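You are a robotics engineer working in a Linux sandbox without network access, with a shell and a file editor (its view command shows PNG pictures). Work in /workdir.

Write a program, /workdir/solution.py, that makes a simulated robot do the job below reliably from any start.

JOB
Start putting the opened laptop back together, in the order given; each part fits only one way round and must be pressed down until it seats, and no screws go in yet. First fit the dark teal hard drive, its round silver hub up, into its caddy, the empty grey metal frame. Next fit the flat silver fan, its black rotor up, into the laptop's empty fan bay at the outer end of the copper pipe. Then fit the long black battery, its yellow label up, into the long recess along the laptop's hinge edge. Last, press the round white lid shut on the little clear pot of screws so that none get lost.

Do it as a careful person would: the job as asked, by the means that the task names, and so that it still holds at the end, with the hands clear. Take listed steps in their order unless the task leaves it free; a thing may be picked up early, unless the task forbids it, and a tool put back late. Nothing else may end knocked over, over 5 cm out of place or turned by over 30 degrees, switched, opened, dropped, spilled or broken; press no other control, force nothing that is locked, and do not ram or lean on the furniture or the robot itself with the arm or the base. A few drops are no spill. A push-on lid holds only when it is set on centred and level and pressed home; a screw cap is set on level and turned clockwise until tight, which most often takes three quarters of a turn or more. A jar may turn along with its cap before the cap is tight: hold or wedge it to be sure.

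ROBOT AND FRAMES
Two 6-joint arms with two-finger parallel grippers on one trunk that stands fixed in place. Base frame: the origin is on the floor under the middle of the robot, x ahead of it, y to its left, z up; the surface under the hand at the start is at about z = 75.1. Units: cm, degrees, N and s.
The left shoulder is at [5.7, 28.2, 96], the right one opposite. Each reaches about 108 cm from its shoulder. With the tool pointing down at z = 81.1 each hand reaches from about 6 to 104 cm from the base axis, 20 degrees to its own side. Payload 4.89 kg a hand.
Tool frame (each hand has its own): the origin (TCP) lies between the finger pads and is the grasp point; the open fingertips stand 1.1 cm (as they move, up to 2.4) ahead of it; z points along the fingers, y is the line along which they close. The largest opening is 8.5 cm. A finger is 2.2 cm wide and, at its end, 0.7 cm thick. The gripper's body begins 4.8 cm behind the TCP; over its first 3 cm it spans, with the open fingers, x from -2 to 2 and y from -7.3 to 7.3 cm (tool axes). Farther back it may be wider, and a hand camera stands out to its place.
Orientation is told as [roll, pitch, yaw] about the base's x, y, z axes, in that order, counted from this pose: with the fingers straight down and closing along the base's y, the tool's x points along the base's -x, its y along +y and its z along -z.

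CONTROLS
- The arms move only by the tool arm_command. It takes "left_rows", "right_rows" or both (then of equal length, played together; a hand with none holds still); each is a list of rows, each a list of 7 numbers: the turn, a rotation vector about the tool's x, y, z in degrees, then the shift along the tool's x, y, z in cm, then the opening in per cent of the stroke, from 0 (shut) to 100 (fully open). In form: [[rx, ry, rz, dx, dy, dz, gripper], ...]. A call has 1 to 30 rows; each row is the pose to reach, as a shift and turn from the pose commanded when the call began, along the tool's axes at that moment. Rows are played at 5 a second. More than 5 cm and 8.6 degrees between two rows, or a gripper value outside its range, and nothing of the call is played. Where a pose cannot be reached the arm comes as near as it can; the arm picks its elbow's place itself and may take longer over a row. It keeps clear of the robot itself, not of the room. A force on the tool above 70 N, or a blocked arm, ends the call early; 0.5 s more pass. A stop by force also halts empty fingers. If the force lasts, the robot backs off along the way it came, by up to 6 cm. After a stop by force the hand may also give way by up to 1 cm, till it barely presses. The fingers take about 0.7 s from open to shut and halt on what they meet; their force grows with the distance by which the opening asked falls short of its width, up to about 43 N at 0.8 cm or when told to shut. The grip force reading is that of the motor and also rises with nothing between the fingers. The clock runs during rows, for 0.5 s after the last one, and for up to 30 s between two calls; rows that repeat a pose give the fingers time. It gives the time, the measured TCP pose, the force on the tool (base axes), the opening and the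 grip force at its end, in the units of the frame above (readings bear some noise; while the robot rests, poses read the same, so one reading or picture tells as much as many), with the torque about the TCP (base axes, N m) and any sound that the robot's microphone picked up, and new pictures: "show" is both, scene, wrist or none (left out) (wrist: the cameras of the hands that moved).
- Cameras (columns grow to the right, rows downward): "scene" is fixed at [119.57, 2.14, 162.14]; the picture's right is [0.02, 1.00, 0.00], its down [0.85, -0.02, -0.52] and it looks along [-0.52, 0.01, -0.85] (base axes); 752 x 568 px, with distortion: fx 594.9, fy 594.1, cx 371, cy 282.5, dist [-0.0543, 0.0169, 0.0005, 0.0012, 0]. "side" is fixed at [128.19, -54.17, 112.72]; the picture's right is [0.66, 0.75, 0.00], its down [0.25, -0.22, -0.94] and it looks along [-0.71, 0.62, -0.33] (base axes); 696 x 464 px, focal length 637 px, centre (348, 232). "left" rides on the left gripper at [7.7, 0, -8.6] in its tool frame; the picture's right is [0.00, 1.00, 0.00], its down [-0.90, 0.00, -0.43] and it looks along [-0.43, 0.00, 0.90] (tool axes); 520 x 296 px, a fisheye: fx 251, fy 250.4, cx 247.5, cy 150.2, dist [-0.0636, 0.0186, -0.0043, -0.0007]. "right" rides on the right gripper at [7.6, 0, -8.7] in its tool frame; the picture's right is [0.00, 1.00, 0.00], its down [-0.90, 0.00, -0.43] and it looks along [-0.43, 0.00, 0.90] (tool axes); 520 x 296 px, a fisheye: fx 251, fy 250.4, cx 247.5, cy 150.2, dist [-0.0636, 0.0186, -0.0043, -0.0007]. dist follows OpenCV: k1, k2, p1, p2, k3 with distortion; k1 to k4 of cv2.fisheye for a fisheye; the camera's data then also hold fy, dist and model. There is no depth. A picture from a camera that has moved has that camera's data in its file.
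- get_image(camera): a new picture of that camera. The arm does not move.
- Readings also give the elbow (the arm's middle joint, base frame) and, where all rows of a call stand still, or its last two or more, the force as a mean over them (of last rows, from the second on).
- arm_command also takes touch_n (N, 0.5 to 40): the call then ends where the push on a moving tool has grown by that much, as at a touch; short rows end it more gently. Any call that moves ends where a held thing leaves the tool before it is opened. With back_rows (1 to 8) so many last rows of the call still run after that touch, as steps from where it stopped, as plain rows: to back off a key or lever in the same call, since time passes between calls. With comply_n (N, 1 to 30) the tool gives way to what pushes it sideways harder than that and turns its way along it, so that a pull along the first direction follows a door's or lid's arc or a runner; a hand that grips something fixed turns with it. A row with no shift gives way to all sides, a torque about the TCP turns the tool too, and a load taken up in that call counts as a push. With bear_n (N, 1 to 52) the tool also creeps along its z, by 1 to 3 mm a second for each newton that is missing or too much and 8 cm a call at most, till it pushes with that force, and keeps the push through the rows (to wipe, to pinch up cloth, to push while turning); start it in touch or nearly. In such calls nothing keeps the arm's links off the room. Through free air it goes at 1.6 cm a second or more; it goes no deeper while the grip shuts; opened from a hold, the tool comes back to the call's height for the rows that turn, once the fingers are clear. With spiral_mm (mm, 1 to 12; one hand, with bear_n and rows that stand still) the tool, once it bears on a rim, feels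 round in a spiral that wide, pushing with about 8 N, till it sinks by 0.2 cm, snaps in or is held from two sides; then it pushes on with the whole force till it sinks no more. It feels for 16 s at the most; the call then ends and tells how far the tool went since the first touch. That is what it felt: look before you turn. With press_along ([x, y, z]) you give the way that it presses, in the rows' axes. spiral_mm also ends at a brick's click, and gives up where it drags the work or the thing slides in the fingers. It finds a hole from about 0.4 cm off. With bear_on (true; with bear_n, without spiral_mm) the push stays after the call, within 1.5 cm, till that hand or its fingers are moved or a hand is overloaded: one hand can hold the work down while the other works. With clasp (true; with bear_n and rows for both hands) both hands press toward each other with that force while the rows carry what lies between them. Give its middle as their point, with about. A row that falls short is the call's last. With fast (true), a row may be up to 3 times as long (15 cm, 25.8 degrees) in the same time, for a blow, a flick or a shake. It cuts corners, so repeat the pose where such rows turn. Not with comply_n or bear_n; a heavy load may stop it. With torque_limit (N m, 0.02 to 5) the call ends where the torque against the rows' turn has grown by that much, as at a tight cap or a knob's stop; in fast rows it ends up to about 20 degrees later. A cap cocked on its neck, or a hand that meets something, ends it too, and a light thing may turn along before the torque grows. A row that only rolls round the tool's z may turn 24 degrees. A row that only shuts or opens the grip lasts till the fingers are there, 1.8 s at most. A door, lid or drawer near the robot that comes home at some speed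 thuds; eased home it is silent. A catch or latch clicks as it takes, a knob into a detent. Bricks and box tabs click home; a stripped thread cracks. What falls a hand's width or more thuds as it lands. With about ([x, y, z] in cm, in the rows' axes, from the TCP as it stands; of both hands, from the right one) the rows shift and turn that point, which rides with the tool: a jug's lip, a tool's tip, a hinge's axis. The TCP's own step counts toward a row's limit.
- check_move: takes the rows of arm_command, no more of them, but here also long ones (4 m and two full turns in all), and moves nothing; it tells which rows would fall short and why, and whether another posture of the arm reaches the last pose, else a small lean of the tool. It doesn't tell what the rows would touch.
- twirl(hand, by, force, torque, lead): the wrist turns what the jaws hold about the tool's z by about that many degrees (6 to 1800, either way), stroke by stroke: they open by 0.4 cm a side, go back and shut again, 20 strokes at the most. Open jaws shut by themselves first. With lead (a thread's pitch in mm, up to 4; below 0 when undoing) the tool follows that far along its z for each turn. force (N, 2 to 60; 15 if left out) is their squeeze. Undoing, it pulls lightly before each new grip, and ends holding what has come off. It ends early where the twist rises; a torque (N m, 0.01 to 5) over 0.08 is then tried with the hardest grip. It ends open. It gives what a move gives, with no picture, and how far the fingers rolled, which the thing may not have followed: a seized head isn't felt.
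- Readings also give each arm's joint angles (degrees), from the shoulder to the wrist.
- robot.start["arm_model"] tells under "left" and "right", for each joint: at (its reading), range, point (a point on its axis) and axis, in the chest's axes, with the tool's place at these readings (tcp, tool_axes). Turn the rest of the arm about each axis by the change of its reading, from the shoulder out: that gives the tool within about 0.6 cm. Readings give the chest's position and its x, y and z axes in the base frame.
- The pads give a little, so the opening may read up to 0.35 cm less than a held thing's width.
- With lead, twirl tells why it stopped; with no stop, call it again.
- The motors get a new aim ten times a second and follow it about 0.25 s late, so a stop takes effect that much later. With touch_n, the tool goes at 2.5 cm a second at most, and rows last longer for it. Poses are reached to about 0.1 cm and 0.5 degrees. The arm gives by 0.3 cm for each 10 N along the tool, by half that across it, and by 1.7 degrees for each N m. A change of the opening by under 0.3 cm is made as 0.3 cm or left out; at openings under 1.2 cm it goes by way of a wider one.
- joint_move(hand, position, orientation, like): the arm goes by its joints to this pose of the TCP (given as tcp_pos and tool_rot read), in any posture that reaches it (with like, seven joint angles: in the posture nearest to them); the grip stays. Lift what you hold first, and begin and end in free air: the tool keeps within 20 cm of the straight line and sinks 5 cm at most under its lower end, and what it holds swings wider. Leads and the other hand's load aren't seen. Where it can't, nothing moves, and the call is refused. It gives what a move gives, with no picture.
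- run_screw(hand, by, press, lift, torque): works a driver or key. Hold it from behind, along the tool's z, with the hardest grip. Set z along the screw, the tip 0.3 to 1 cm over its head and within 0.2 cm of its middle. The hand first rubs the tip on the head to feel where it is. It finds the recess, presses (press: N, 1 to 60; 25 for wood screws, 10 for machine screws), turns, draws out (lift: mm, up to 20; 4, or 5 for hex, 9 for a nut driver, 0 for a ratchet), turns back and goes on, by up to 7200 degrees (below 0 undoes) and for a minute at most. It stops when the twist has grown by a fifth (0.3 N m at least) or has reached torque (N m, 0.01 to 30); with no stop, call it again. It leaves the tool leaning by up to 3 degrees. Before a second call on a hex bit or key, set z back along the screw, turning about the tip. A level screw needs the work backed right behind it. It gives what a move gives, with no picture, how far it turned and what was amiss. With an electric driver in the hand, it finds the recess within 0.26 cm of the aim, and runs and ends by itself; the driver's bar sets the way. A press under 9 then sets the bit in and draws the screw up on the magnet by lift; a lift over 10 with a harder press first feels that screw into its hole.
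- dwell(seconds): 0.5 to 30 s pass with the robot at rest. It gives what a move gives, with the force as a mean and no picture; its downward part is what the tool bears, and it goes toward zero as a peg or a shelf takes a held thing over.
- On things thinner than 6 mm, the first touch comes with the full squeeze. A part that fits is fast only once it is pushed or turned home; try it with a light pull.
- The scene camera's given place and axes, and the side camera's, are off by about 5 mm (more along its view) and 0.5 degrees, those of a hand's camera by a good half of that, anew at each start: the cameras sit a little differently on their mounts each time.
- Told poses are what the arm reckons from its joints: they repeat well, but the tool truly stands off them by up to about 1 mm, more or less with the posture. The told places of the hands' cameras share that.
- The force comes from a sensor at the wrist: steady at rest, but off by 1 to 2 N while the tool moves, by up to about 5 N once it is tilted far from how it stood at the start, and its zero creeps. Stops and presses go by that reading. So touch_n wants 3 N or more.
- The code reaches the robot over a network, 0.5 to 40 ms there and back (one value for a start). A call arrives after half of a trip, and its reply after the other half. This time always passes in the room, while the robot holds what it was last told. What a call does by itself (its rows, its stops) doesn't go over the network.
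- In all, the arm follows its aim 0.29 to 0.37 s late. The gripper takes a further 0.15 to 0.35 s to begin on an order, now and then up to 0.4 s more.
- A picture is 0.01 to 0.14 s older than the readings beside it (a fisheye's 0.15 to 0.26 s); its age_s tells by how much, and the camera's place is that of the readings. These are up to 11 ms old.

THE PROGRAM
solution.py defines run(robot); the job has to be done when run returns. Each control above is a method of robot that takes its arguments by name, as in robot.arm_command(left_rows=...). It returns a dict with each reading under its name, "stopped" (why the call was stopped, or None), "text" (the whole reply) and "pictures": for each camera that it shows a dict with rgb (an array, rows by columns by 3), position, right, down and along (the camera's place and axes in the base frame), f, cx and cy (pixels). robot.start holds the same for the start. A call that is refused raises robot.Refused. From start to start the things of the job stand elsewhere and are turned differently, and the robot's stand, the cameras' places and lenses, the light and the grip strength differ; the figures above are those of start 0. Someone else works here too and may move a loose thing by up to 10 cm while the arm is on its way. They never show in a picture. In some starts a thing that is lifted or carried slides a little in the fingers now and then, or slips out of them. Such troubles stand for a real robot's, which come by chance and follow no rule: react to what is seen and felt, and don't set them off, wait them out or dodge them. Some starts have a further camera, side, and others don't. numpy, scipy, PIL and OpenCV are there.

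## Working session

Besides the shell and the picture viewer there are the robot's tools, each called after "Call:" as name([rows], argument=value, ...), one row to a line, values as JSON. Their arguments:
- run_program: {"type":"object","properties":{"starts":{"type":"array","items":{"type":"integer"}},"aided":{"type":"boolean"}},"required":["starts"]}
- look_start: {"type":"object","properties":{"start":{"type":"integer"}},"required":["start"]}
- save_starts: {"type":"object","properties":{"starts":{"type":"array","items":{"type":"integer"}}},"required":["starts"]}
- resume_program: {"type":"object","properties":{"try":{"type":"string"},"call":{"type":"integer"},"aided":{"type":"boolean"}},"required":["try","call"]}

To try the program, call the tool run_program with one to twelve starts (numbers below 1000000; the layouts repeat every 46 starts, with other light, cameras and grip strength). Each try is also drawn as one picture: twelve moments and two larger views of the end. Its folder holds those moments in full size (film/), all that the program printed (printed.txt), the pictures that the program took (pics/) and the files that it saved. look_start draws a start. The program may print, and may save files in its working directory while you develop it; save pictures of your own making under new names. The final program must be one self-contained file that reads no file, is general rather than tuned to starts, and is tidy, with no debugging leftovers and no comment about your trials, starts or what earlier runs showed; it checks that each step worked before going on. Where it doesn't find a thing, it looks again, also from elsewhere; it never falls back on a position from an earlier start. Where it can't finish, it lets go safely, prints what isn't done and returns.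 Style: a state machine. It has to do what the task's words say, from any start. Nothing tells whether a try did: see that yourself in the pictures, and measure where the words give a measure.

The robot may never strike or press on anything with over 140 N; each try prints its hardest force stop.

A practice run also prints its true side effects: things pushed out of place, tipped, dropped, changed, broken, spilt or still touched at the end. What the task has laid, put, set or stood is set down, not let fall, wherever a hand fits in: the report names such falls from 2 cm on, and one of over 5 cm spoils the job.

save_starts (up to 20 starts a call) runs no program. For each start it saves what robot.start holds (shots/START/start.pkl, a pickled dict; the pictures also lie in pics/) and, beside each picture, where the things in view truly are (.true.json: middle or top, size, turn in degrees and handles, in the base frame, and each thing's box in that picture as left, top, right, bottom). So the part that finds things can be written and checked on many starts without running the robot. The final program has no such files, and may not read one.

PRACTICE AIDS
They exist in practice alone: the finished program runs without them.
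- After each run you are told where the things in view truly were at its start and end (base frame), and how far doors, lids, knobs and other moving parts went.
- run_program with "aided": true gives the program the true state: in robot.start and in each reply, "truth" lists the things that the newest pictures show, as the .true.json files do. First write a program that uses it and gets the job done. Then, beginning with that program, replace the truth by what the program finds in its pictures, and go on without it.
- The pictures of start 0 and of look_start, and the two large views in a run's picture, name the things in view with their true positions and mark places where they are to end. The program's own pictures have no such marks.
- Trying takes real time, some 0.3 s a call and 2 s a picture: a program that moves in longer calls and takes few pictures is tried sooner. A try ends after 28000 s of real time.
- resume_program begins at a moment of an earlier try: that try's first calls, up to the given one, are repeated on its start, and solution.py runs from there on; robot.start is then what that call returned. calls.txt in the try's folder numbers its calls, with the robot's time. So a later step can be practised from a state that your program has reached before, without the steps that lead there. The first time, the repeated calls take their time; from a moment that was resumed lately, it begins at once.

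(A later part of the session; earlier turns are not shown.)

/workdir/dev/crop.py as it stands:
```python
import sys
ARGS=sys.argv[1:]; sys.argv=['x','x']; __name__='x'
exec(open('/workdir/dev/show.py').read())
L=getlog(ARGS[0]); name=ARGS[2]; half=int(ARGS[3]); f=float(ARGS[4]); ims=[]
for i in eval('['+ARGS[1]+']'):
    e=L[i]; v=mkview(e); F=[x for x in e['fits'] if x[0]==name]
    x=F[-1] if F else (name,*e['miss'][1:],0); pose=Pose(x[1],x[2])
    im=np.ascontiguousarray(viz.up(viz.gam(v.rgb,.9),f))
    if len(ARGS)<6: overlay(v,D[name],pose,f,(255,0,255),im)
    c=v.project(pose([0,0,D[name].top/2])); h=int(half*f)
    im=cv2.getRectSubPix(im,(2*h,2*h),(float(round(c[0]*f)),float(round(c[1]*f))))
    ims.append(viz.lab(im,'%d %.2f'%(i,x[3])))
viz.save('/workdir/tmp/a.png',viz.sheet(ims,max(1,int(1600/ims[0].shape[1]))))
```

Call:
run_program(starts=[46,50,51,48])

```text
start 46: the program ran to its end; ended at 456 s after 322 calls; force stops 0; side effects: none; picture: runs/017_start46/film.png
truly, at the start (base frame, cm): drive caddy middle [94.7, 3.3, 75.4], turned -9.0 degrees; opened laptop middle [54.1, 14.6, 76.5], turned 91.0 degrees; screw pot middle [60.3, -9.0, 76.1], turned -90.0 degrees; laptop screen lid middle [54.0, 14.6, 75.3], turned to -0.0 degrees (shut 0.0, open 130.0); wireless card middle [56.9, 9.9, 76.7], turned 91.0 degrees; screw pot lid middle [57.0, -18.0, 75.4], turned -90.0 degrees; 4 GB memory module middle [47.8, 6.7, 76.6], turned 91.0 degrees; laptop battery middle [68.6, 11.4, 75.5], turned -90.0 degrees; toothbrush middle [54.9, -8.3, 75.8], turned 23.0 degrees; copper heat sink middle [56.4, 3.5, 76.6], turned 91.0 degrees; hard drive middle [79.0, 18.0, 75.4], turned 0.0 degrees; solid state drive middle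 [75.5, -33.0, 75.4], turned -98.0 degrees; 8 GB memory module middle [82.0, -40.0, 75.2], turned -78.0 degrees; steel parts dish middle [90.0, 33.0, 76.6], turned -90.0 degrees
truly, at the end (base frame, cm): drive caddy middle [94.8, 3.3, 75.4], turned -8.0 degrees; opened laptop middle [53.9, 14.6, 76.5], turned 91.0 degrees; screw pot middle [60.4, -8.9, 76.1], turned -90.0 degrees; laptop screen lid middle [53.8, 14.6, 75.3], turned to -0.0 degrees (shut 0.0, open 130.0); solid state drive middle [75.5, -33.0, 75.4], turned -98.0 degrees
truly, parts that move: laptop screen lid turns from 0 (shut) to 130 (open) degrees: -0 at the start, -0 to -0 on the way, -0 at the end; fan rotor turns from 0 (shut) to 360 (open) degrees: 0 at the start, -7.6 to 0.1 on the way, -7.3 at the end
hard drive f p c l l g f P f fan f p c l l l l l l g f battery f SLIDE f p c l g f lid f p c l l l l g f

start 50: the program ran to its end; ended at 651 s after 402 calls; force stops 0; side effects: none; picture: runs/017_start50/film.png
truly, at the start (base frame, cm): drive caddy middle [99.8, -17.0, 75.4], turned -75.0 degrees; opened laptop middle [54.6, 13.3, 76.5], turned -89.0 degrees; screw pot middle [65.3, -9.0, 76.1], turned -90.0 degrees; copper heat sink middle [52.3, 24.5, 76.6], turned -89.0 degrees; 4 GB memory module middle [60.9, 21.2, 76.6], turned -89.0 degrees; wireless card middle [51.8, 18.1, 76.7], turned -89.0 degrees; screw pot lid middle [62.0, -18.0, 75.4], turned -90.0 degrees; laptop screen lid middle [54.7, 13.3, 75.3], turned to -0.0 degrees (shut 0.0, open 130.0); toothbrush middle [59.9, -8.3, 75.8], turned 23.0 degrees; laptop battery middle [73.6, 11.4, 75.5], turned -90.0 degrees; hard drive middle [84.0, 18.0, 75.4], turned 0.0 degrees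; solid state drive middle [80.5, -33.0, 75.4], turned -98.0 degrees
truly, at the end (base frame, cm): drive caddy middle [93.5, -18.8, 75.4], turned -74.0 degrees; opened laptop middle [54.6, 13.3, 76.5], turned -89.0 degrees; screw pot middle [65.4, -8.9, 76.1], turned -90.0 degrees; copper heat sink middle [52.3, 24.5, 76.6], turned -89.0 degrees; laptop fan middle [49.2, 24.3, 76.5], turned -89.0 degrees; fan rotor middle [48.6, 24.5, 76.5], turned to 0.1 degrees (shut 0.0, open 360.0); wireless card middle [51.8, 18.1, 76.7], turned -89.0 degrees; 4 GB memory module middle [60.9, 21.2, 76.6], turned -89.0 degrees; laptop battery middle [44.0, 12.5, 76.6], turned -89.0 degrees
truly, parts that move: laptop screen lid turns from 0 (shut) to 130 (open) degrees: -0 at the start, -0 to -0 on the way, -0 at the end; fan rotor turns from 0 (shut) to 360 (open) degrees: 0 at the start, 0 to 0.1 on the way, 0.1 at the end
hard drive f SLIDE f p ASIDE g f p c l l l l l l l l g f P f fan f SLIDE f p c l g f battery f p c SLIP f p c l g f lid f p c l g f

start 51: the program ran to its end; ended at 386 s after 244 calls; force stops 0; side effects: none; picture: runs/017_start51/film.png
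truly, at the start (base frame, cm): drive caddy middle [80.4, -14.6, 75.4], turned 89.0 degrees; opened laptop middle [54.6, 13.3, 76.5], turned -89.0 degrees; screw pot middle [65.3, -9.0, 76.1], turned -90.0 degrees; screw pot lid middle [62.0, -18.0, 75.4], turned -90.0 degrees; 4 GB memory module middle [60.9, 21.2, 76.6], turned -89.0 degrees; toothbrush middle [59.9, -8.3, 75.8], turned 23.0 degrees; copper heat sink middle [52.3, 24.5, 76.6], turned -89.0 degrees; hard drive middle [84.0, 18.0, 75.4], turned 0.0 degrees; laptop battery middle [73.6, 11.4, 75.5], turned -90.0 degrees; wireless card middle [51.8, 18.1, 76.7], turned -89.0 degrees; steel parts dish middle [95.0, 33.0, 76.6], turned -90.0 degrees; laptop screen lid middle [54.7, 13.3, 75.3], turned to -0.0 degrees (shut 0.0, open 130.0); solid state drive middle [80.5, -33.0, 75.4], turned -98.0 degrees; fan rotor middle [96.0, 16.0, 75.4], turned to 0.0 degrees (shut 0.0, open 360.0); laptop fan middle [96.6, 15.8, 75.4], turned -90.0 degrees
truly, at the end (base frame, cm): drive caddy middle [80.4, -14.4, 75.4], turned 89.0 degrees; opened laptop middle [54.6, 13.4, 76.5], turned -89.0 degrees; screw pot middle [65.4, -8.8, 76.1], turned -89.0 degrees; copper heat sink middle [52.3, 24.5, 76.6], turned -89.0 degrees; laptop fan middle [49.2, 24.4, 76.5], turned -88.0 degrees; fan rotor middle [48.6, 24.5, 76.5], turned to -0.0 degrees (shut 0.0, open 360.0); wireless card middle [51.8, 18.1, 76.7], turned -89.0 degrees; 4 GB memory module middle [60.9, 21.3, 76.6], turned -89.0 degrees; laptop battery middle [44.0, 12.5, 76.6], turned -89.0 degrees
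truly, parts that move: laptop screen lid turns from 0 (shut) to 130 (open) degrees: -0 at the start, -0 to -0 on the way, -0 at the end; fan rotor turns from 0 (shut) to 360 (open) degrees: 0 at the start, 0 to 0 on the way, -0 at the end
hard drive f p c l g f P f fan f SLIDE f p c l g f battery f p c l g f lid f p c l g f

start 48: the program ran to its end; ended at 404 s after 283 calls; force stops 0; side effects: none; picture: runs/017_start48/film.png
truly, at the start (base frame, cm): drive caddy middle [81.5, 9.5, 75.4], turned 156.0 degrees; opened laptop middle [49.6, 18.3, 76.5], turned -89.0 degrees; screw pot middle [60.3, -4.0, 76.1], turned -90.0 degrees; screw pot lid middle [57.0, -13.0, 75.4], turned -90.0 degrees; toothbrush middle [54.9, -3.3, 75.8], turned 23.0 degrees; 4 GB memory module middle [55.9, 26.2, 76.6], turned -89.0 degrees; caddy screw middle [88.0, 38.0, 76.3], turned -90.0 degrees; copper heat sink middle [47.3, 29.5, 76.6], turned -89.0 degrees; hard drive middle [79.0, 23.0, 75.4], turned 0.0 degrees; caddy screw middle [90.0, 36.0, 76.3], turned -90.0 degrees; steel parts dish middle [90.0, 38.0, 76.6], turned -90.0 degrees; laptop battery middle [68.6, 16.4, 75.5], turned -90.0 degrees; solid state drive middle [75.5, -28.0, 75.4], turned -98.0 degrees; wireless card middle [46.8, 23.1, 76.7], turned -89.0 degrees; laptop screen lid middle [49.7, 18.3, 75.3], turned to -0.0 degrees (shut 0.0, open 130.0); fan rotor middle [91.0, 21.0, 75.4], turned to 0.0 degrees (shut 0.0, open 360.0)
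truly, at the end (base frame, cm): drive caddy middle [81.4, 9.5, 75.4], turned 156.0 degrees; opened laptop middle [49.6, 18.4, 76.5], turned -89.0 degrees; screw pot middle [60.3, -4.0, 76.1], turned -91.0 degrees; copper heat sink middle [47.3, 29.5, 76.6], turned -89.0 degrees; laptop fan middle [44.1, 29.4, 76.5], turned -89.0 degrees; fan rotor middle [43.6, 29.5, 76.5], turned to 0.0 degrees (shut 0.0, open 360.0); wireless card middle [46.8, 23.1, 76.7], turned -89.0 degrees; 4 GB memory module middle [55.8, 26.3, 76.6], turned -89.0 degrees; laptop battery middle [38.9, 17.5, 76.6], turned -89.0 degrees; laptop screen lid middle [49.7, 18.4, 75.3], turned to -0.0 degrees (shut 0.0, open 130.0); laptop charger cord middle [74.3, -67.2, 77.6]
truly, parts that move: laptop screen lid turns from 0 (shut) to 130 (open) degrees: -0 at the start, -0 to -0 on the way, -0 at the end; fan rotor turns from 0 (shut) to 360 (open) degrees: 0 at the start, 0 to 0 on the way, 0 at the end
hard drive f p c l l g f P f fan f p c l g f battery f p c l g f lid f p c l l l l l l l l g f
```

```bash
cd /workdir && cp -r src src_v1; for s in 46 50 48; do echo "=== $s"; grep -A6 -E "LOWER|CARRY" runs/017_start$s/trace.txt | grep -v -E "^--|FIND|REC|JUDGE|PLAN" | awk '/LOWER|CARRY|LET_GO/{printf "\n%s",$0; next}{printf " |%s",$0}' | sed -E 's/ +/ /g; s/\[[0-9., ]+\]//g; s/held \([^)]*\) w [0-9.]+//; s/75\.10 \|//g; s/ t0\.0//g; s/F \[[^]]*\] w [0-9.]+//' | cut -c1-260; done
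```

```text
=== 46

t65 c35 CARRY hard drive [left]  | v9 HELD (-0.08 0.03 -2.15 | -0.21 t15.0)  | v10 HELD (-0.09 0.06 -2.15 | -0.13 t15.0)  | v10 caddy (94.70 3.30  -8.49) fit 0.63 shown 0.21 moved 0.02 
t69 c39 LOWER hard drive [left]  | v11 HELD (-0.07 0.04 -2.15 | -0.16 t15.0)  | v11 caddy (94.69 3.30  -8.49) fit 0.53 shown 0.09 moved 0.01 | feel True off goal (0.31 0.01 0.97 | -0.07 t0.5) tip 0.97 
t82 c50 LOWER hard drive [left]  | v12 HELD (-0.10 0.05 -2.14 | -0.12 t15.0)  | v12 caddy (94.70 3.31  -8.49) fit 0.58 shown 0.09 moved 0.01 | feel True off goal (0.14 0.01 0.76 | -0.13 t0.2) tip 0.72 F  w 6.96
t94 c60 LET_GO hard drive [left]  miss (0.07 0.09 0.42 | -0.11 t0.2)
t158 c103 CARRY fan [left]  | v23 HELD (0.90 -0.53 -1.69 | -0.67 t0.2)  | v24 HELD (1.00 -0.57 -1.69 | -2.21 t0.2)  | v24 laptop (53.96 14.60  -88.47) fit 0.94 shown 0.39 moved 0.07 
t166 c109 LOWER fan [left]  | v25 HELD (1.00 -0.52 -1.69 | -2.16 t0.2)  | v25 laptop (53.90 14.61  -88.46) fit 0.90 shown 0.30 moved 0.07 | feel True off goal (0.01 -0.06 1.11 | -0.30) tip 1.98 F  w 7.25
t177 c118 LOWER fan [left]  | v26 HELD (0.98 -0.54 -1.69 | -1.65 t0.2)  | v26 laptop (53.90 14.61  -88.43) fit 0.91 shown 0.30 moved 0.00 | feel True off goal (-0.00 0.05 1.09 | 0.18) tip 1.96 
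t188 c127 LOWER fan [left]  | v27 HELD (1.00 -0.54 -1.69 | -2.06 t0.2)  | v27 laptop (53.88 14.61  -88.41) fit 0.88 shown 0.30 moved 0.02 | feel True off goal (-0.03 0.01 1.12 | 0.26) tip 1.99 F  w 7.25
t199 c136 LOWER fan [left]  | v28 HELD (0.98 -0.52 -1.68 | -1.90 t0.2)  | v28 laptop (53.88 14.61  -88.40) fit 0.89 shown 0.30 moved 0.01 | feel True off goal (-0.03 0.03 0.39 | 0.00) tip 1.26  | >> t213 heard: snap | >> t216 heard: pop | push  sank 0.02 False
t218 c151 LOWER fan [left]  | v29 HELD (0.99 -0.56 -1.69 | -0.72 t0.2)  | v29 laptop (53.89 14.66  -88.40) fit 0.92 shown 0.30 moved 0.05 | feel True off goal (0.02 -0.02 1.10 | -0.03) tip 1.97 F  w 7.25
t229 c160 LOWER fan [left]  | v30 HELD (1.01 -0.54 -1.68 | -0.65 t0.2)  | v30 laptop (53.86 14.68  -88.38) fit 0.92 shown 0.30 moved 0.03 | feel True off goal (-0.00 -0.05 0.46 | 0.13) tip 1.32 F  w 7.25 | >> t243 heard: snap | push  sank 0.09 True
t246 c174 LET_GO fan [left]  miss (-0.07 0.25 0.02 | 0.13 t0.1)
t330 c227 CARRY battery [left]  | v44 HELD (-0.04 0.07 -2.49 | -179.74 t0.1)  | v45 HELD (0.03 0.03 -2.49 | -179.69 t0.1)  | v45 laptop (53.87 14.50  -88.67) fit 0.88 shown 0.20 moved 0.16 
t338 c233 LOWER battery [left]  | v46 HELD (0.02 0.02 -2.49 | -179.78 t0.1)  | v46 laptop (53.82 14.62  -88.68) fit 0.78 shown 0.09 moved 0.13 | feel True off goal (-0.05 -0.04 0.44 | -0.10 t0.1) tip 1.41  | >> t354 heard: snap | push  sank 0.12 True
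t357 c248 LET_GO battery [left]  miss (0.05 -0.01 -0.03 | -0.10 t0.3)
t393 c273 CARRY lid [left]  | v53 HELD (0.17 0.02 -2.47 | 119.80 t0.1)  | v54 HELD (0.20 0.03 -2.47 | 119.80 t0.1)  | v54 pot (60.30 -8.91  0.00) fit 0.99 shown 1.00 moved 0.03 
t395 c276 LOWER lid [left]  | v55 HELD (0.17 0.06 -2.47 | 119.80 t0.1)  | v55 pot (60.36 -8.87  0.00) fit 1.00 shown 0.35 moved 0.07 | feel True off goal (-0.04 0.02 0.86 | 0.00) tip 2.13 
t406 c285 LOWER lid [left]  | v56 HELD (0.18 0.04 -2.47 | 119.80 t0.1)  | v56 pot (60.35 -8.88  0.00) fit 1.00 shown 0.28 moved 0.01 | feel True off goal (0.03 0.03 0.89 | -0.00) tip 2.16 
t413 c291 LOWER lid [left]  | v57 HELD (0.22 0.04 -2.47 | 119.80 t0.1)  | v57 pot (60.35 -8.89  0.00) fit 1.00 shown 0.26 moved 0.02 | feel True off goal (0.01 -0.00 0.86 | -0.00) tip 2.14 
t420 c297 LOWER lid [left]  | v58 HELD (0.18 0.05 -2.48 | 119.80 t0.1)  | v58 pot (60.36 -8.87  0.00) fit 1.00 shown 0.24 moved 0.03 | feel True off goal (-0.08 -0.03 0.49 | 0.10) tip 1.77  | >> t437 heard: snap | push  sank 0.09 True
t440 c313 LET_GO lid [left]  miss (-0.07 -0.09 0.05 | -0.00 t0.1)
=== 50

t196 c100 CARRY hard drive [right]  | v21 HELD (-0.18 0.05 -2.09 | -0.10 t15.0)  | v22 HELD (-0.19 0.08 -2.10 | -0.02 t15.0)  | v22 caddy (93.41 -18.76  -74.27) fit 0.48 shown 0.31 moved 0.11 
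t202 c105 LOWER hard drive [right]  | v23 HELD (-0.22 0.09 -2.10 | -0.02 t15.0)  | v23 caddy (93.43 -18.77  -74.27) fit 0.55 shown 0.09 moved 0.02 | feel True off goal (0.22 -0.06 1.04 | -0.02 t0.2) tip 1.00 F  w 6.96
t214 c114 LOWER hard drive [right]  | v24 HELD (-0.18 0.06 -2.11 | -0.05 t15.0)  | v24 caddy (93.42 -18.78  -74.27) fit 0.67 shown 0.13 moved 0.01 | feel True off goal (0.27 -0.04 1.03 | -0.05 t0.2) tip 1.01 F  w 6.96
t225 c122 LOWER hard drive [right]  | v25 HELD (-0.20 0.07 -2.11 | -0.04 t15.0)  | v25 caddy (93.41 -18.78  -74.27) fit 0.55 shown 0.09 moved 0.01 | feel True off goal (0.23 0.01 1.01 | 0.25 t0.2) tip 0.98 
t240 c133 LOWER hard drive [right]  | v26 HELD (-0.21 0.06 -2.11 | -0.03 t15.0)  | v26 caddy (93.52 -18.76  -74.28) fit 0.53 shown 0.09 moved 0.11 | feel True off goal (0.31 0.05 1.02 | 0.46 t0.1) tip 1.02 
t250 c141 LOWER hard drive [right]  | v27 HELD (-0.21 0.06 -2.12 | -0.02 t15.0)  | v27 caddy (93.52 -18.77  -74.29) fit 0.55 shown 0.09 moved 0.01 | feel True off goal (0.27 0.03 1.00 | -0.10 t0.2) tip 1.00 
t263 c151 LOWER hard drive [right]  | v28 HELD (-0.20 0.06 -2.13 | 0.08 t15.0)  | v28 caddy (93.52 -18.75  -74.29) fit 0.55 shown 0.09 moved 0.02 | feel True off goal (0.20 0.04 1.00 | -0.20 t0.3) tip 0.98 
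t276 c161 LOWER hard drive [right]  | v29 HELD (-0.24 0.06 -2.16 | 0.02 t17.2)  | v29 caddy (93.52 -18.74  -74.29) fit 0.68 shown 0.16 moved 0.01 | feel True off goal (0.33 -0.03 1.04 | 0.33 t0.2) tip 1.07 
t290 c172 LOWER hard drive [right]  | v30 HELD (-0.24 0.08 -2.17 | 0.09 t17.2)  | v30 caddy (93.53 -18.76  -74.29) fit 0.55 shown 0.09 moved 0.02 | feel True off goal (0.23 0.00 0.73 | -0.18 t0.2) tip 0.75 
t304 c183 LET_GO hard drive [right]  miss (0.32 0.01 0.42 | -0.10 t0.3)
t430 c254 CARRY fan [left]  | v46 HELD (0.86 -0.57 -1.64 | -0.12 t0.4)  | v47 HELD (1.15 -0.55 -1.75 | -1.11 t0.9)  | v47 laptop (54.65 13.37  91.25) fit 0.93 shown 0.44 moved 0.03 
t437 c259 LOWER fan [left]  | v48 HELD (1.15 -0.60 -1.76 | -1.01 t0.9)  | v48 laptop (54.62 13.36  91.25) fit 0.86 shown 0.31 moved 0.03 | feel True off goal (0.04 0.02 0.45 | 0.04 t0.4) tip 1.34 F  w 7.2 | >> t451 heard: snap | push  sank 0.08 True
t454 c272 LET_GO fan [left]  miss (-0.01 0.06 0.01 | 0.14 t0.4)
t507 c304 CARRY battery [left]  | v57 HELD (0.06 0.02 -2.45 | 179.91 t0.1)  | >> t509 STOP stopped in row 6 (left hand): the held thing left the tool; the commanded pose is now the measured o
t510 c307 LET_GO battery [left]  miss (-3.14 -15.98 1.71 | -1.08 t0.3) | v59 laptop (54.64 13.37  91.31) fit 0.79 shown 1.42 moved 0.01 [ 0.04 -0.12 0.31 -0.05 0.25 -0.41]
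t556 c335 CARRY battery [left]  | v65 HELD (0.07 0.05 -2.46 | -179.84 t0.4)  | v66 HELD (0.05 0.01 -2.46 | -179.80 t0.4)  | v66 laptop (54.61 13.46  91.29) fit 0.92 shown 0.22 moved 0.09 
t559 c339 LOWER battery [left]  | v67 HELD (0.10 0.04 -2.46 | -179.82 t0.4)  | v67 laptop (54.65 13.44  91.27) fit 0.84 shown 0.10 moved 0.05 | feel True off goal (0.06 -0.00 0.65 | 0.02 t0.1) tip 1.60  | >> t575 heard: snap | push [-1, 3, 9, 11, 17, 22, 1] sa
t578 c353 LET_GO battery [left]  miss (-0.04 -0.05 -0.02 | 0.02 t0.4)
t613 c376 CARRY lid [left]  | v74 HELD (-0.05 -0.01 -2.33 | 120.00 t0.4)  | v75 HELD (-0.04 0.02 -2.33 | 120.00 t0.4)  | v75 pot (65.37 -8.95  0.00) fit 1.00 shown 1.00 moved 0.07 
t615 c379 LOWER lid [left]  | v76 HELD (0.03 -0.01 -2.43 | 120.00 t0.4)  | v76 pot (65.40 -8.89  0.00) fit 1.00 shown 0.37 moved 0.07 | feel True off goal (0.04 0.08 0.63 | 0.00) tip 1.86  | >> t631 heard: snap | push  sank 0.10 True
t634 c393 LET_GO lid [left]  miss (0.10 -0.06 0.18 | 0.00 t0.1)
=== 48

t63 c33 CARRY hard drive [left]  | v9 HELD (-0.05 0.09 -1.97 | 0.13 t0.3)  | v10 HELD (-0.04 0.00 -1.98 | 0.06 t0.3)  | v10 caddy (81.42 9.52  156.22) fit 0.66 shown 0.37 moved 0.06 
t69 c38 LOWER hard drive [left]  | v11 HELD (0.01 0.03 -1.98 | 0.19 t0.3)  | v11 caddy (81.42 9.56  156.23) fit 0.63 shown 0.07 moved 0.04 | feel True off goal (0.03 0.06 0.94 | 0.06 t0.1) tip 1.01 
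t84 c49 LOWER hard drive [left]  | v12 HELD (0.04 0.03 -1.98 | 0.15 t0.3)  | v12 caddy (81.42 9.56  156.23) fit 0.67 shown 0.07 moved 0.00 | feel True off goal (0.03 -0.05 0.71 | 0.02 t0.1) tip 0.77 
t95 c59 LET_GO hard drive [left]  miss (0.15 0.03 0.36 | 0.02 t0.1)
t165 c104 CARRY fan [left]  | v23 HELD (0.83 -0.58 -1.80 | -0.24 t0.4)  | v24 HELD (0.82 -0.57 -1.79 | -0.18 t0.4)  | v24 laptop (49.59 18.35  91.06) fit 0.93 shown 0.44 moved 0.06 
t171 c109 LOWER fan [left]  | v25 HELD (0.81 -0.57 -1.79 | -0.17 t0.4)  | v25 laptop (49.58 18.33  91.09) fit 0.97 shown 0.31 moved 0.02 | feel True off goal (-0.05 -0.05 0.42 | 0.15 t0.2) tip 1.38  | >> t185 heard: snap | push  sank 0.08 True
t187 c122 LET_GO fan [left]  miss (-0.05 -0.00 -0.02 | 0.15 t0.3)
t240 c155 CARRY battery [left]  | v34 HELD (0.02 -0.08 -2.51 | 179.89 t0.1)  | v35 HELD (0.03 -0.09 -2.51 | 179.96 t0.1)  | v35 laptop (49.60 18.40  90.99) fit 0.92 shown 0.24 moved 0.03 
t245 c159 LOWER battery [left]  | v36 HELD (0.03 -0.09 -2.52 | 179.92 t0.1)  | v36 laptop (49.59 18.42  90.97) fit 0.88 shown 0.12 moved 0.02 | feel True off goal (0.05 0.00 0.55 | 0.25 t0.6) tip 1.54  | >> t261 heard: snap | push [2, 8, 13, 17, -2] sank 0.11 
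t263 c174 LET_GO battery [left]  miss (-0.02 -0.03 0.09 | 0.15 t0.8)
t299 c199 CARRY lid [left]  | v43 HELD (0.02 -0.09 -2.41 | 119.60 t0.4)  | v44 HELD (0.18 0.00 -2.62 | 119.60 t0.4)  | v44 pot (60.35 -3.99  0.00) fit 1.00 shown 1.00 moved 0.09 
t301 c202 LOWER lid [left]  | v45 HELD (0.18 -0.04 -2.63 | 119.60 t0.4)  | v45 pot (60.34 -3.90  0.00) fit 1.00 shown 0.35 moved 0.09 | feel True off goal (-0.02 -0.01 0.84 | -0.00) tip 2.26 F  w 3.68
t310 c209 LOWER lid [left]  | v46 HELD (0.22 0.01 -2.63 | 119.60 t0.4)  | v46 pot (60.35 -3.92  0.00) fit 1.00 shown 0.30 moved 0.03 | feel True off goal (0.05 0.03 0.87 | 0.00) tip 2.29 F  w 3.68
t320 c218 LOWER lid [left]  | v47 HELD (0.18 -0.03 -2.63 | 119.60 t0.4)  | v47 pot (60.33 -3.91  0.00) fit 1.00 shown 0.21 moved 0.02 | feel True off goal (0.02 0.01 0.82 | 0.00) tip 2.24 F  w 3.68
t331 c227 LOWER lid [left]  | v48 HELD (0.20 0.00 -2.63 | 119.60 t0.4)  | v48 pot (60.33 -3.96  0.00) fit 1.00 shown 0.32 moved 0.05 | feel True off goal (0.06 0.07 0.80 | -0.40) tip 2.22 
t339 c234 LOWER lid [left]  | v49 HELD (0.18 0.01 -2.63 | 119.60 t0.4)  | v49 pot (60.36 -3.94  0.00) fit 1.00 shown 0.29 moved 0.04 | feel True off goal (0.02 -0.00 0.85 | -0.10) tip 2.27 F  w 3.68
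t350 c243 LOWER lid [left]  | v50 HELD (0.20 -0.03 -2.63 | 119.60 t0.4)  | v50 pot (60.35 -3.95  0.00) fit 1.00 shown 0.32 moved 0.01 | feel True off goal (-0.02 -0.02 0.83 | -0.00) tip 2.26 F  w 3.68
t358 c250 LOWER lid [left]  | v51 HELD (0.20 -0.03 -2.63 | 119.60 t0.4)  | v51 pot (60.32 -3.94  0.00) fit 1.00 shown 0.34 moved 0.03 | feel True off goal (-0.04 0.01 0.84 | 0.00) tip 2.27 
t369 c259 LOWER lid [left]  | v52 HELD (0.18 -0.04 -2.63 | 119.60 t0.4)  | v52 pot (60.32 -3.91  0.00) fit 1.00 shown 0.35 moved 0.03 | feel True off goal (-0.03 0.05 0.46 | -0.00) tip 1.89 F  w 3.68 | >> t384 heard: snap | push  sank 0.08 True
t388 c274 LET_GO lid [left]  miss (-0.09 -0.22 0.03 | 0.00 t0.1)
```

```bash
cd /workdir && for s in 46 48 50 51; do echo == $s; awk '/FIND lid/{f=1} f&&/LOWER/{exit} f' runs/017_start$s/trace.txt | grep -E "lid \(|HELD|feel|pot" | cut -c1-140; tail -4 runs/017_start$s/trace.txt | cut -c1-140; done; python dev/crop.py 017_start46 50,51,52,53,54,55,58,59 lid 50 4
```

```text
== 46
     v48 REC lid (56.94 -17.92 75.10 | 0.00 t0.0) fit 1.00 shown 0.69 [1.0, 1.0, 1.0, 1.0, 0.0, 0.0, 0.68, 1.0, 0.21]
     v49 REC pot (60.29 -8.88 75.10 | 0.00 t0.0) fit 1.00 shown 1.00 [1.0, 1.0]
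     v50 lid (57.01 -17.93 75.10 | 0.00 t0.0) fit 0.94 shown 0.61 moved 0.06 
     feel True off goal (0.03 -0.01 0.39 | 0.20 t0.3) tip -0.02 F [ 0.3 -0.4  0.6] w 4.85
     v51 lid (56.99 -17.91 75.10 | 0.00 t0.0) fit 0.85 shown 0.60 moved 0.03 
     v52 HELD (0.17 0.02 -2.47 | 119.80 t0.1) [0.72, 0.83, 0.81, 0.0]
     v53 HELD (0.17 0.02 -2.47 | 119.80 t0.1) [0.08, 0.0, 0.12, 0.0]
     v54 HELD (0.20 0.03 -2.47 | 119.80 t0.1) [0.97, 1.0, 1.0, 0.0]
     v54 pot (60.30 -8.91 75.10 | 0.00 t0.0) fit 0.99 shown 1.00 moved 0.03 
     v59 REC lid (60.39 -8.83 76.67 | 0.50 t0.1) fit 1.00 shown 0.69 [1.0, 1.0, 0.0, 0.0, 1.0, 0.23]
t449 c319 JUDGE lid [left] miss (0.00 0.00 0.17 | -0.00 t0.1) snapped True
Done: press the lid shut on the pot of screws
END t456
== 48
     v38 REC lid (56.95 -12.97 75.10 | 0.00 t0.0) fit 1.00 shown 0.62 [1.0, 1.0, 1.0, 1.0, 0.04, 0.04, 0.37, 0.0]
     v39 REC pot (60.30 -3.92 75.10 | 0.00 t0.0) fit 1.00 shown 1.00 [0.11, 1.0]
     v40 lid (56.97 -12.99 75.10 | 0.00 t0.0) fit 0.91 shown 0.60 moved 0.02 
     feel True off goal (-0.01 0.01 0.42 | -0.10 t0.1) tip 0.02 F [0.1 0.4 0.5] w 4.81
     v41 lid (56.97 -12.97 75.10 | 0.00 t0.0) fit 0.80 shown 0.60 moved 0.02 
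     v42 HELD (-0.03 -0.06 -2.41 | 119.60 t0.4) [0.88, 0.91, 0.91, 0.0]
     v43 HELD (0.02 -0.09 -2.41 | 119.60 t0.4) [0.72, 0.72, 0.72, 0.0]
     v44 HELD (0.18 0.00 -2.62 | 119.60 t0.4) [0.83, 0.97, 0.94, 0.0]
     v44 pot (60.35 -3.99 75.10 | 0.00 t0.0) fit 1.00 shown 1.00 moved 0.09 
     v53 REC lid (60.36 -4.01 76.62 | -0.50 t0.1) fit 1.00 shown 0.66 [1.0, 0.94, 0.05, 0.09, 1.0, 0.44]
t397 c280 JUDGE lid [left] miss (-0.00 0.00 0.12 | -0.00 t0.1) snapped True
Done: press the lid shut on the pot of screws
END t404
== 50
     v69 REC lid (61.98 -18.00 75.10 | 0.00 t0.0) fit 1.00 shown 0.66 [1.0, 1.0, 1.0, 1.0, 0.17, 0.0, 0.55, 0.0]
     v70 REC pot (65.31 -8.94 75.10 | 0.00 t0.0) fit 1.00 shown 1.00 [1.0, 1.0, 0.32]
     v71 lid (62.03 -17.98 75.10 | 0.00 t0.0) fit 0.98 shown 0.60 moved 0.05 
     feel True off goal (-0.01 0.02 0.45 | 0.10 t0.3) tip 0.05 F [ 0.3 -0.6  1.3] w 4.83
     v72 lid (62.02 -17.98 75.10 | 0.00 t0.0) fit 0.89 shown 0.58 moved 0.01 
     v73 HELD (-0.05 -0.01 -2.33 | 120.00 t0.4) [0.89, 0.89, 0.89, 0.0]
     v74 HELD (-0.05 -0.01 -2.33 | 120.00 t0.4) [0.31, 0.21, 0.31, 0.0]
     v75 HELD (-0.04 0.02 -2.33 | 120.00 t0.4) [0.88, 0.88, 0.88, 0.0]
     v75 pot (65.37 -8.95 75.10 | 0.00 t0.0) fit 1.00 shown 1.00 moved 0.07 
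     v77 REC lid (65.43 -8.91 76.67 | 0.00 t0.1) fit 1.00 shown 0.66 [1.0, 0.92, 0.05, 0.07, 1.0, 0.37]
t644 c399 JUDGE lid [left] miss (-0.00 0.00 0.17 | 0.00 t0.1) snapped True
Done: press the lid shut on the pot of screws
END t651
== 51
     v45 REC lid (61.97 -17.92 75.10 | 0.00 t0.0) fit 1.00 shown 0.68 [1.0, 1.0, 1.0, 1.0, 0.0, 0.0, 0.58, 0.0]
     v46 REC pot (65.32 -8.91 75.10 | 0.00 t0.0) fit 1.00 shown 1.00 [1.0, 1.0]
     v47 lid (62.02 -17.91 75.10 | 0.00 t0.0) fit 0.87 shown 0.58 moved 0.06 
     feel True off goal (0.03 0.02 0.42 | -0.20 t0.4) tip 0.02 F [0.1 0.2 0.5] w 4.83
     v48 lid (62.05 -17.92 75.10 | 0.00 t0.0) fit 0.76 shown 0.58 moved 0.03 
     v49 HELD (-0.04 -0.00 -2.43 | 119.70 t0.4) [0.86, 0.86, 0.86, 0.0]
     v50 HELD (0.03 -0.04 -2.43 | 119.70 t0.4) [0.67, 0.67, 0.64, 0.0]
     v51 HELD (0.06 0.00 -2.43 | 119.70 t0.4) [0.91, 0.94, 0.94, 0.0]
     v51 pot (65.35 -8.92 75.10 | 0.00 t0.0) fit 1.00 shown 1.00 moved 0.03 
     v53 REC lid (65.42 -8.79 76.62 | -0.00 t0.1) fit 1.00 shown 0.66 [1.0, 0.65, 1.0, 0.47]
t379 c241 JUDGE lid [left] miss (-0.00 0.00 0.12 | 0.00 t0.1) snapped True
Done: press the lid shut on the pot of screws
END t386
```

View /workdir/tmp/a.png

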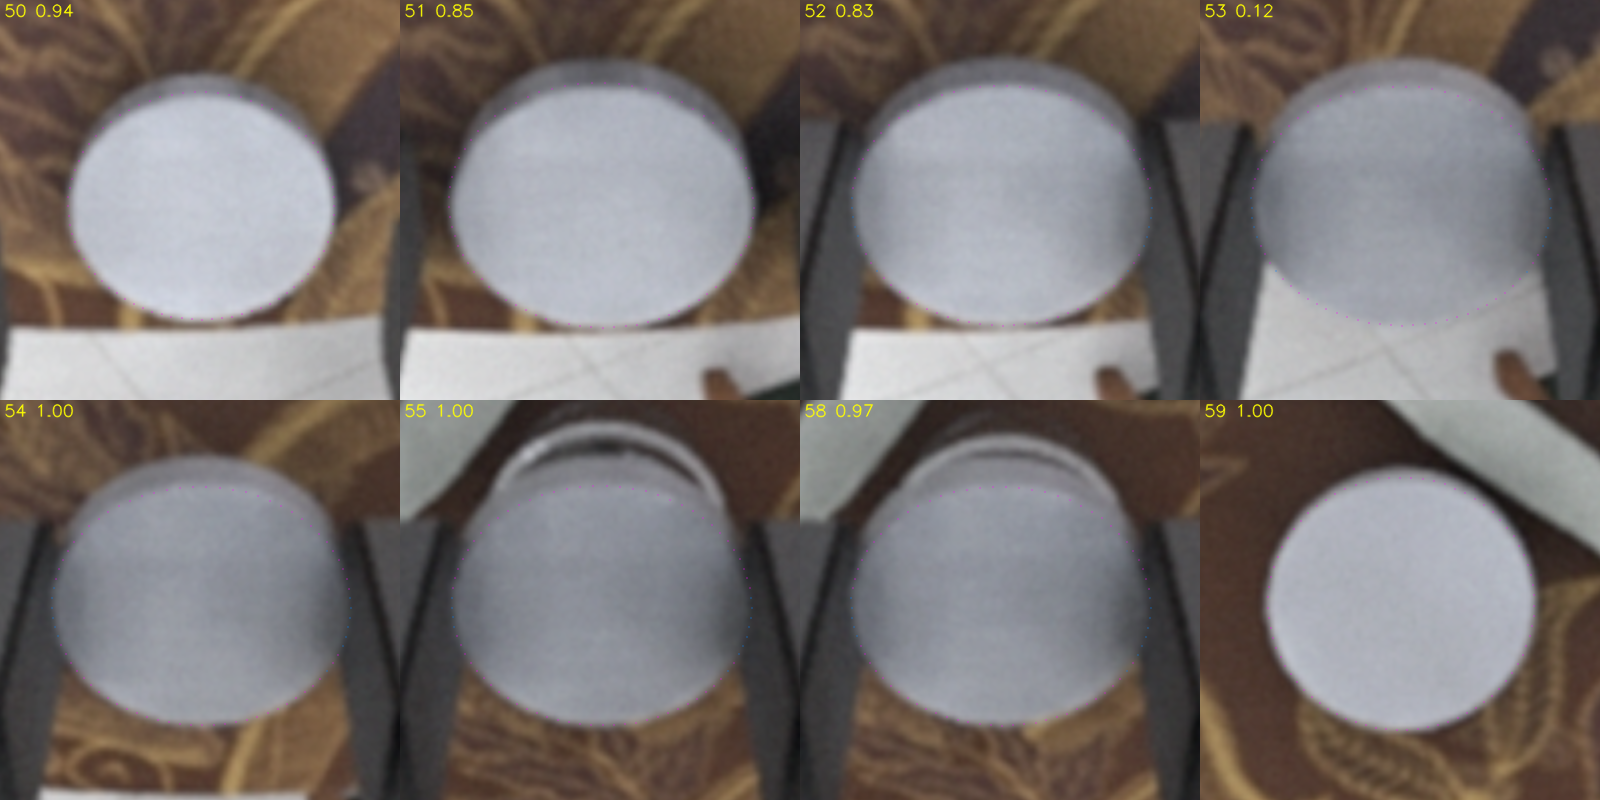

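```bash
cd /workdir && wc -l src/*.py && cat mk.sh
```

```text
   90 src/a_head.py
   85 src/b_draw.py
   65 src/c_models.py
  278 src/d_see.py
  166 src/e_arm.py
  496 src/f_job.py
 1180 total
#!/bin/bash
# usage: mk.sh final | mk.sh [extra files]  (debug build)
S="src/a_head.py src/b_draw.py src/c_models.py src/d_see.py src/e_arm.py src/f_job.py"
if [ "$1" = final ]; then cat $S > solution.py; else cat $S dev/dbg2.py "$@" > solution.py; fi; python -m py_compile solution.py
```

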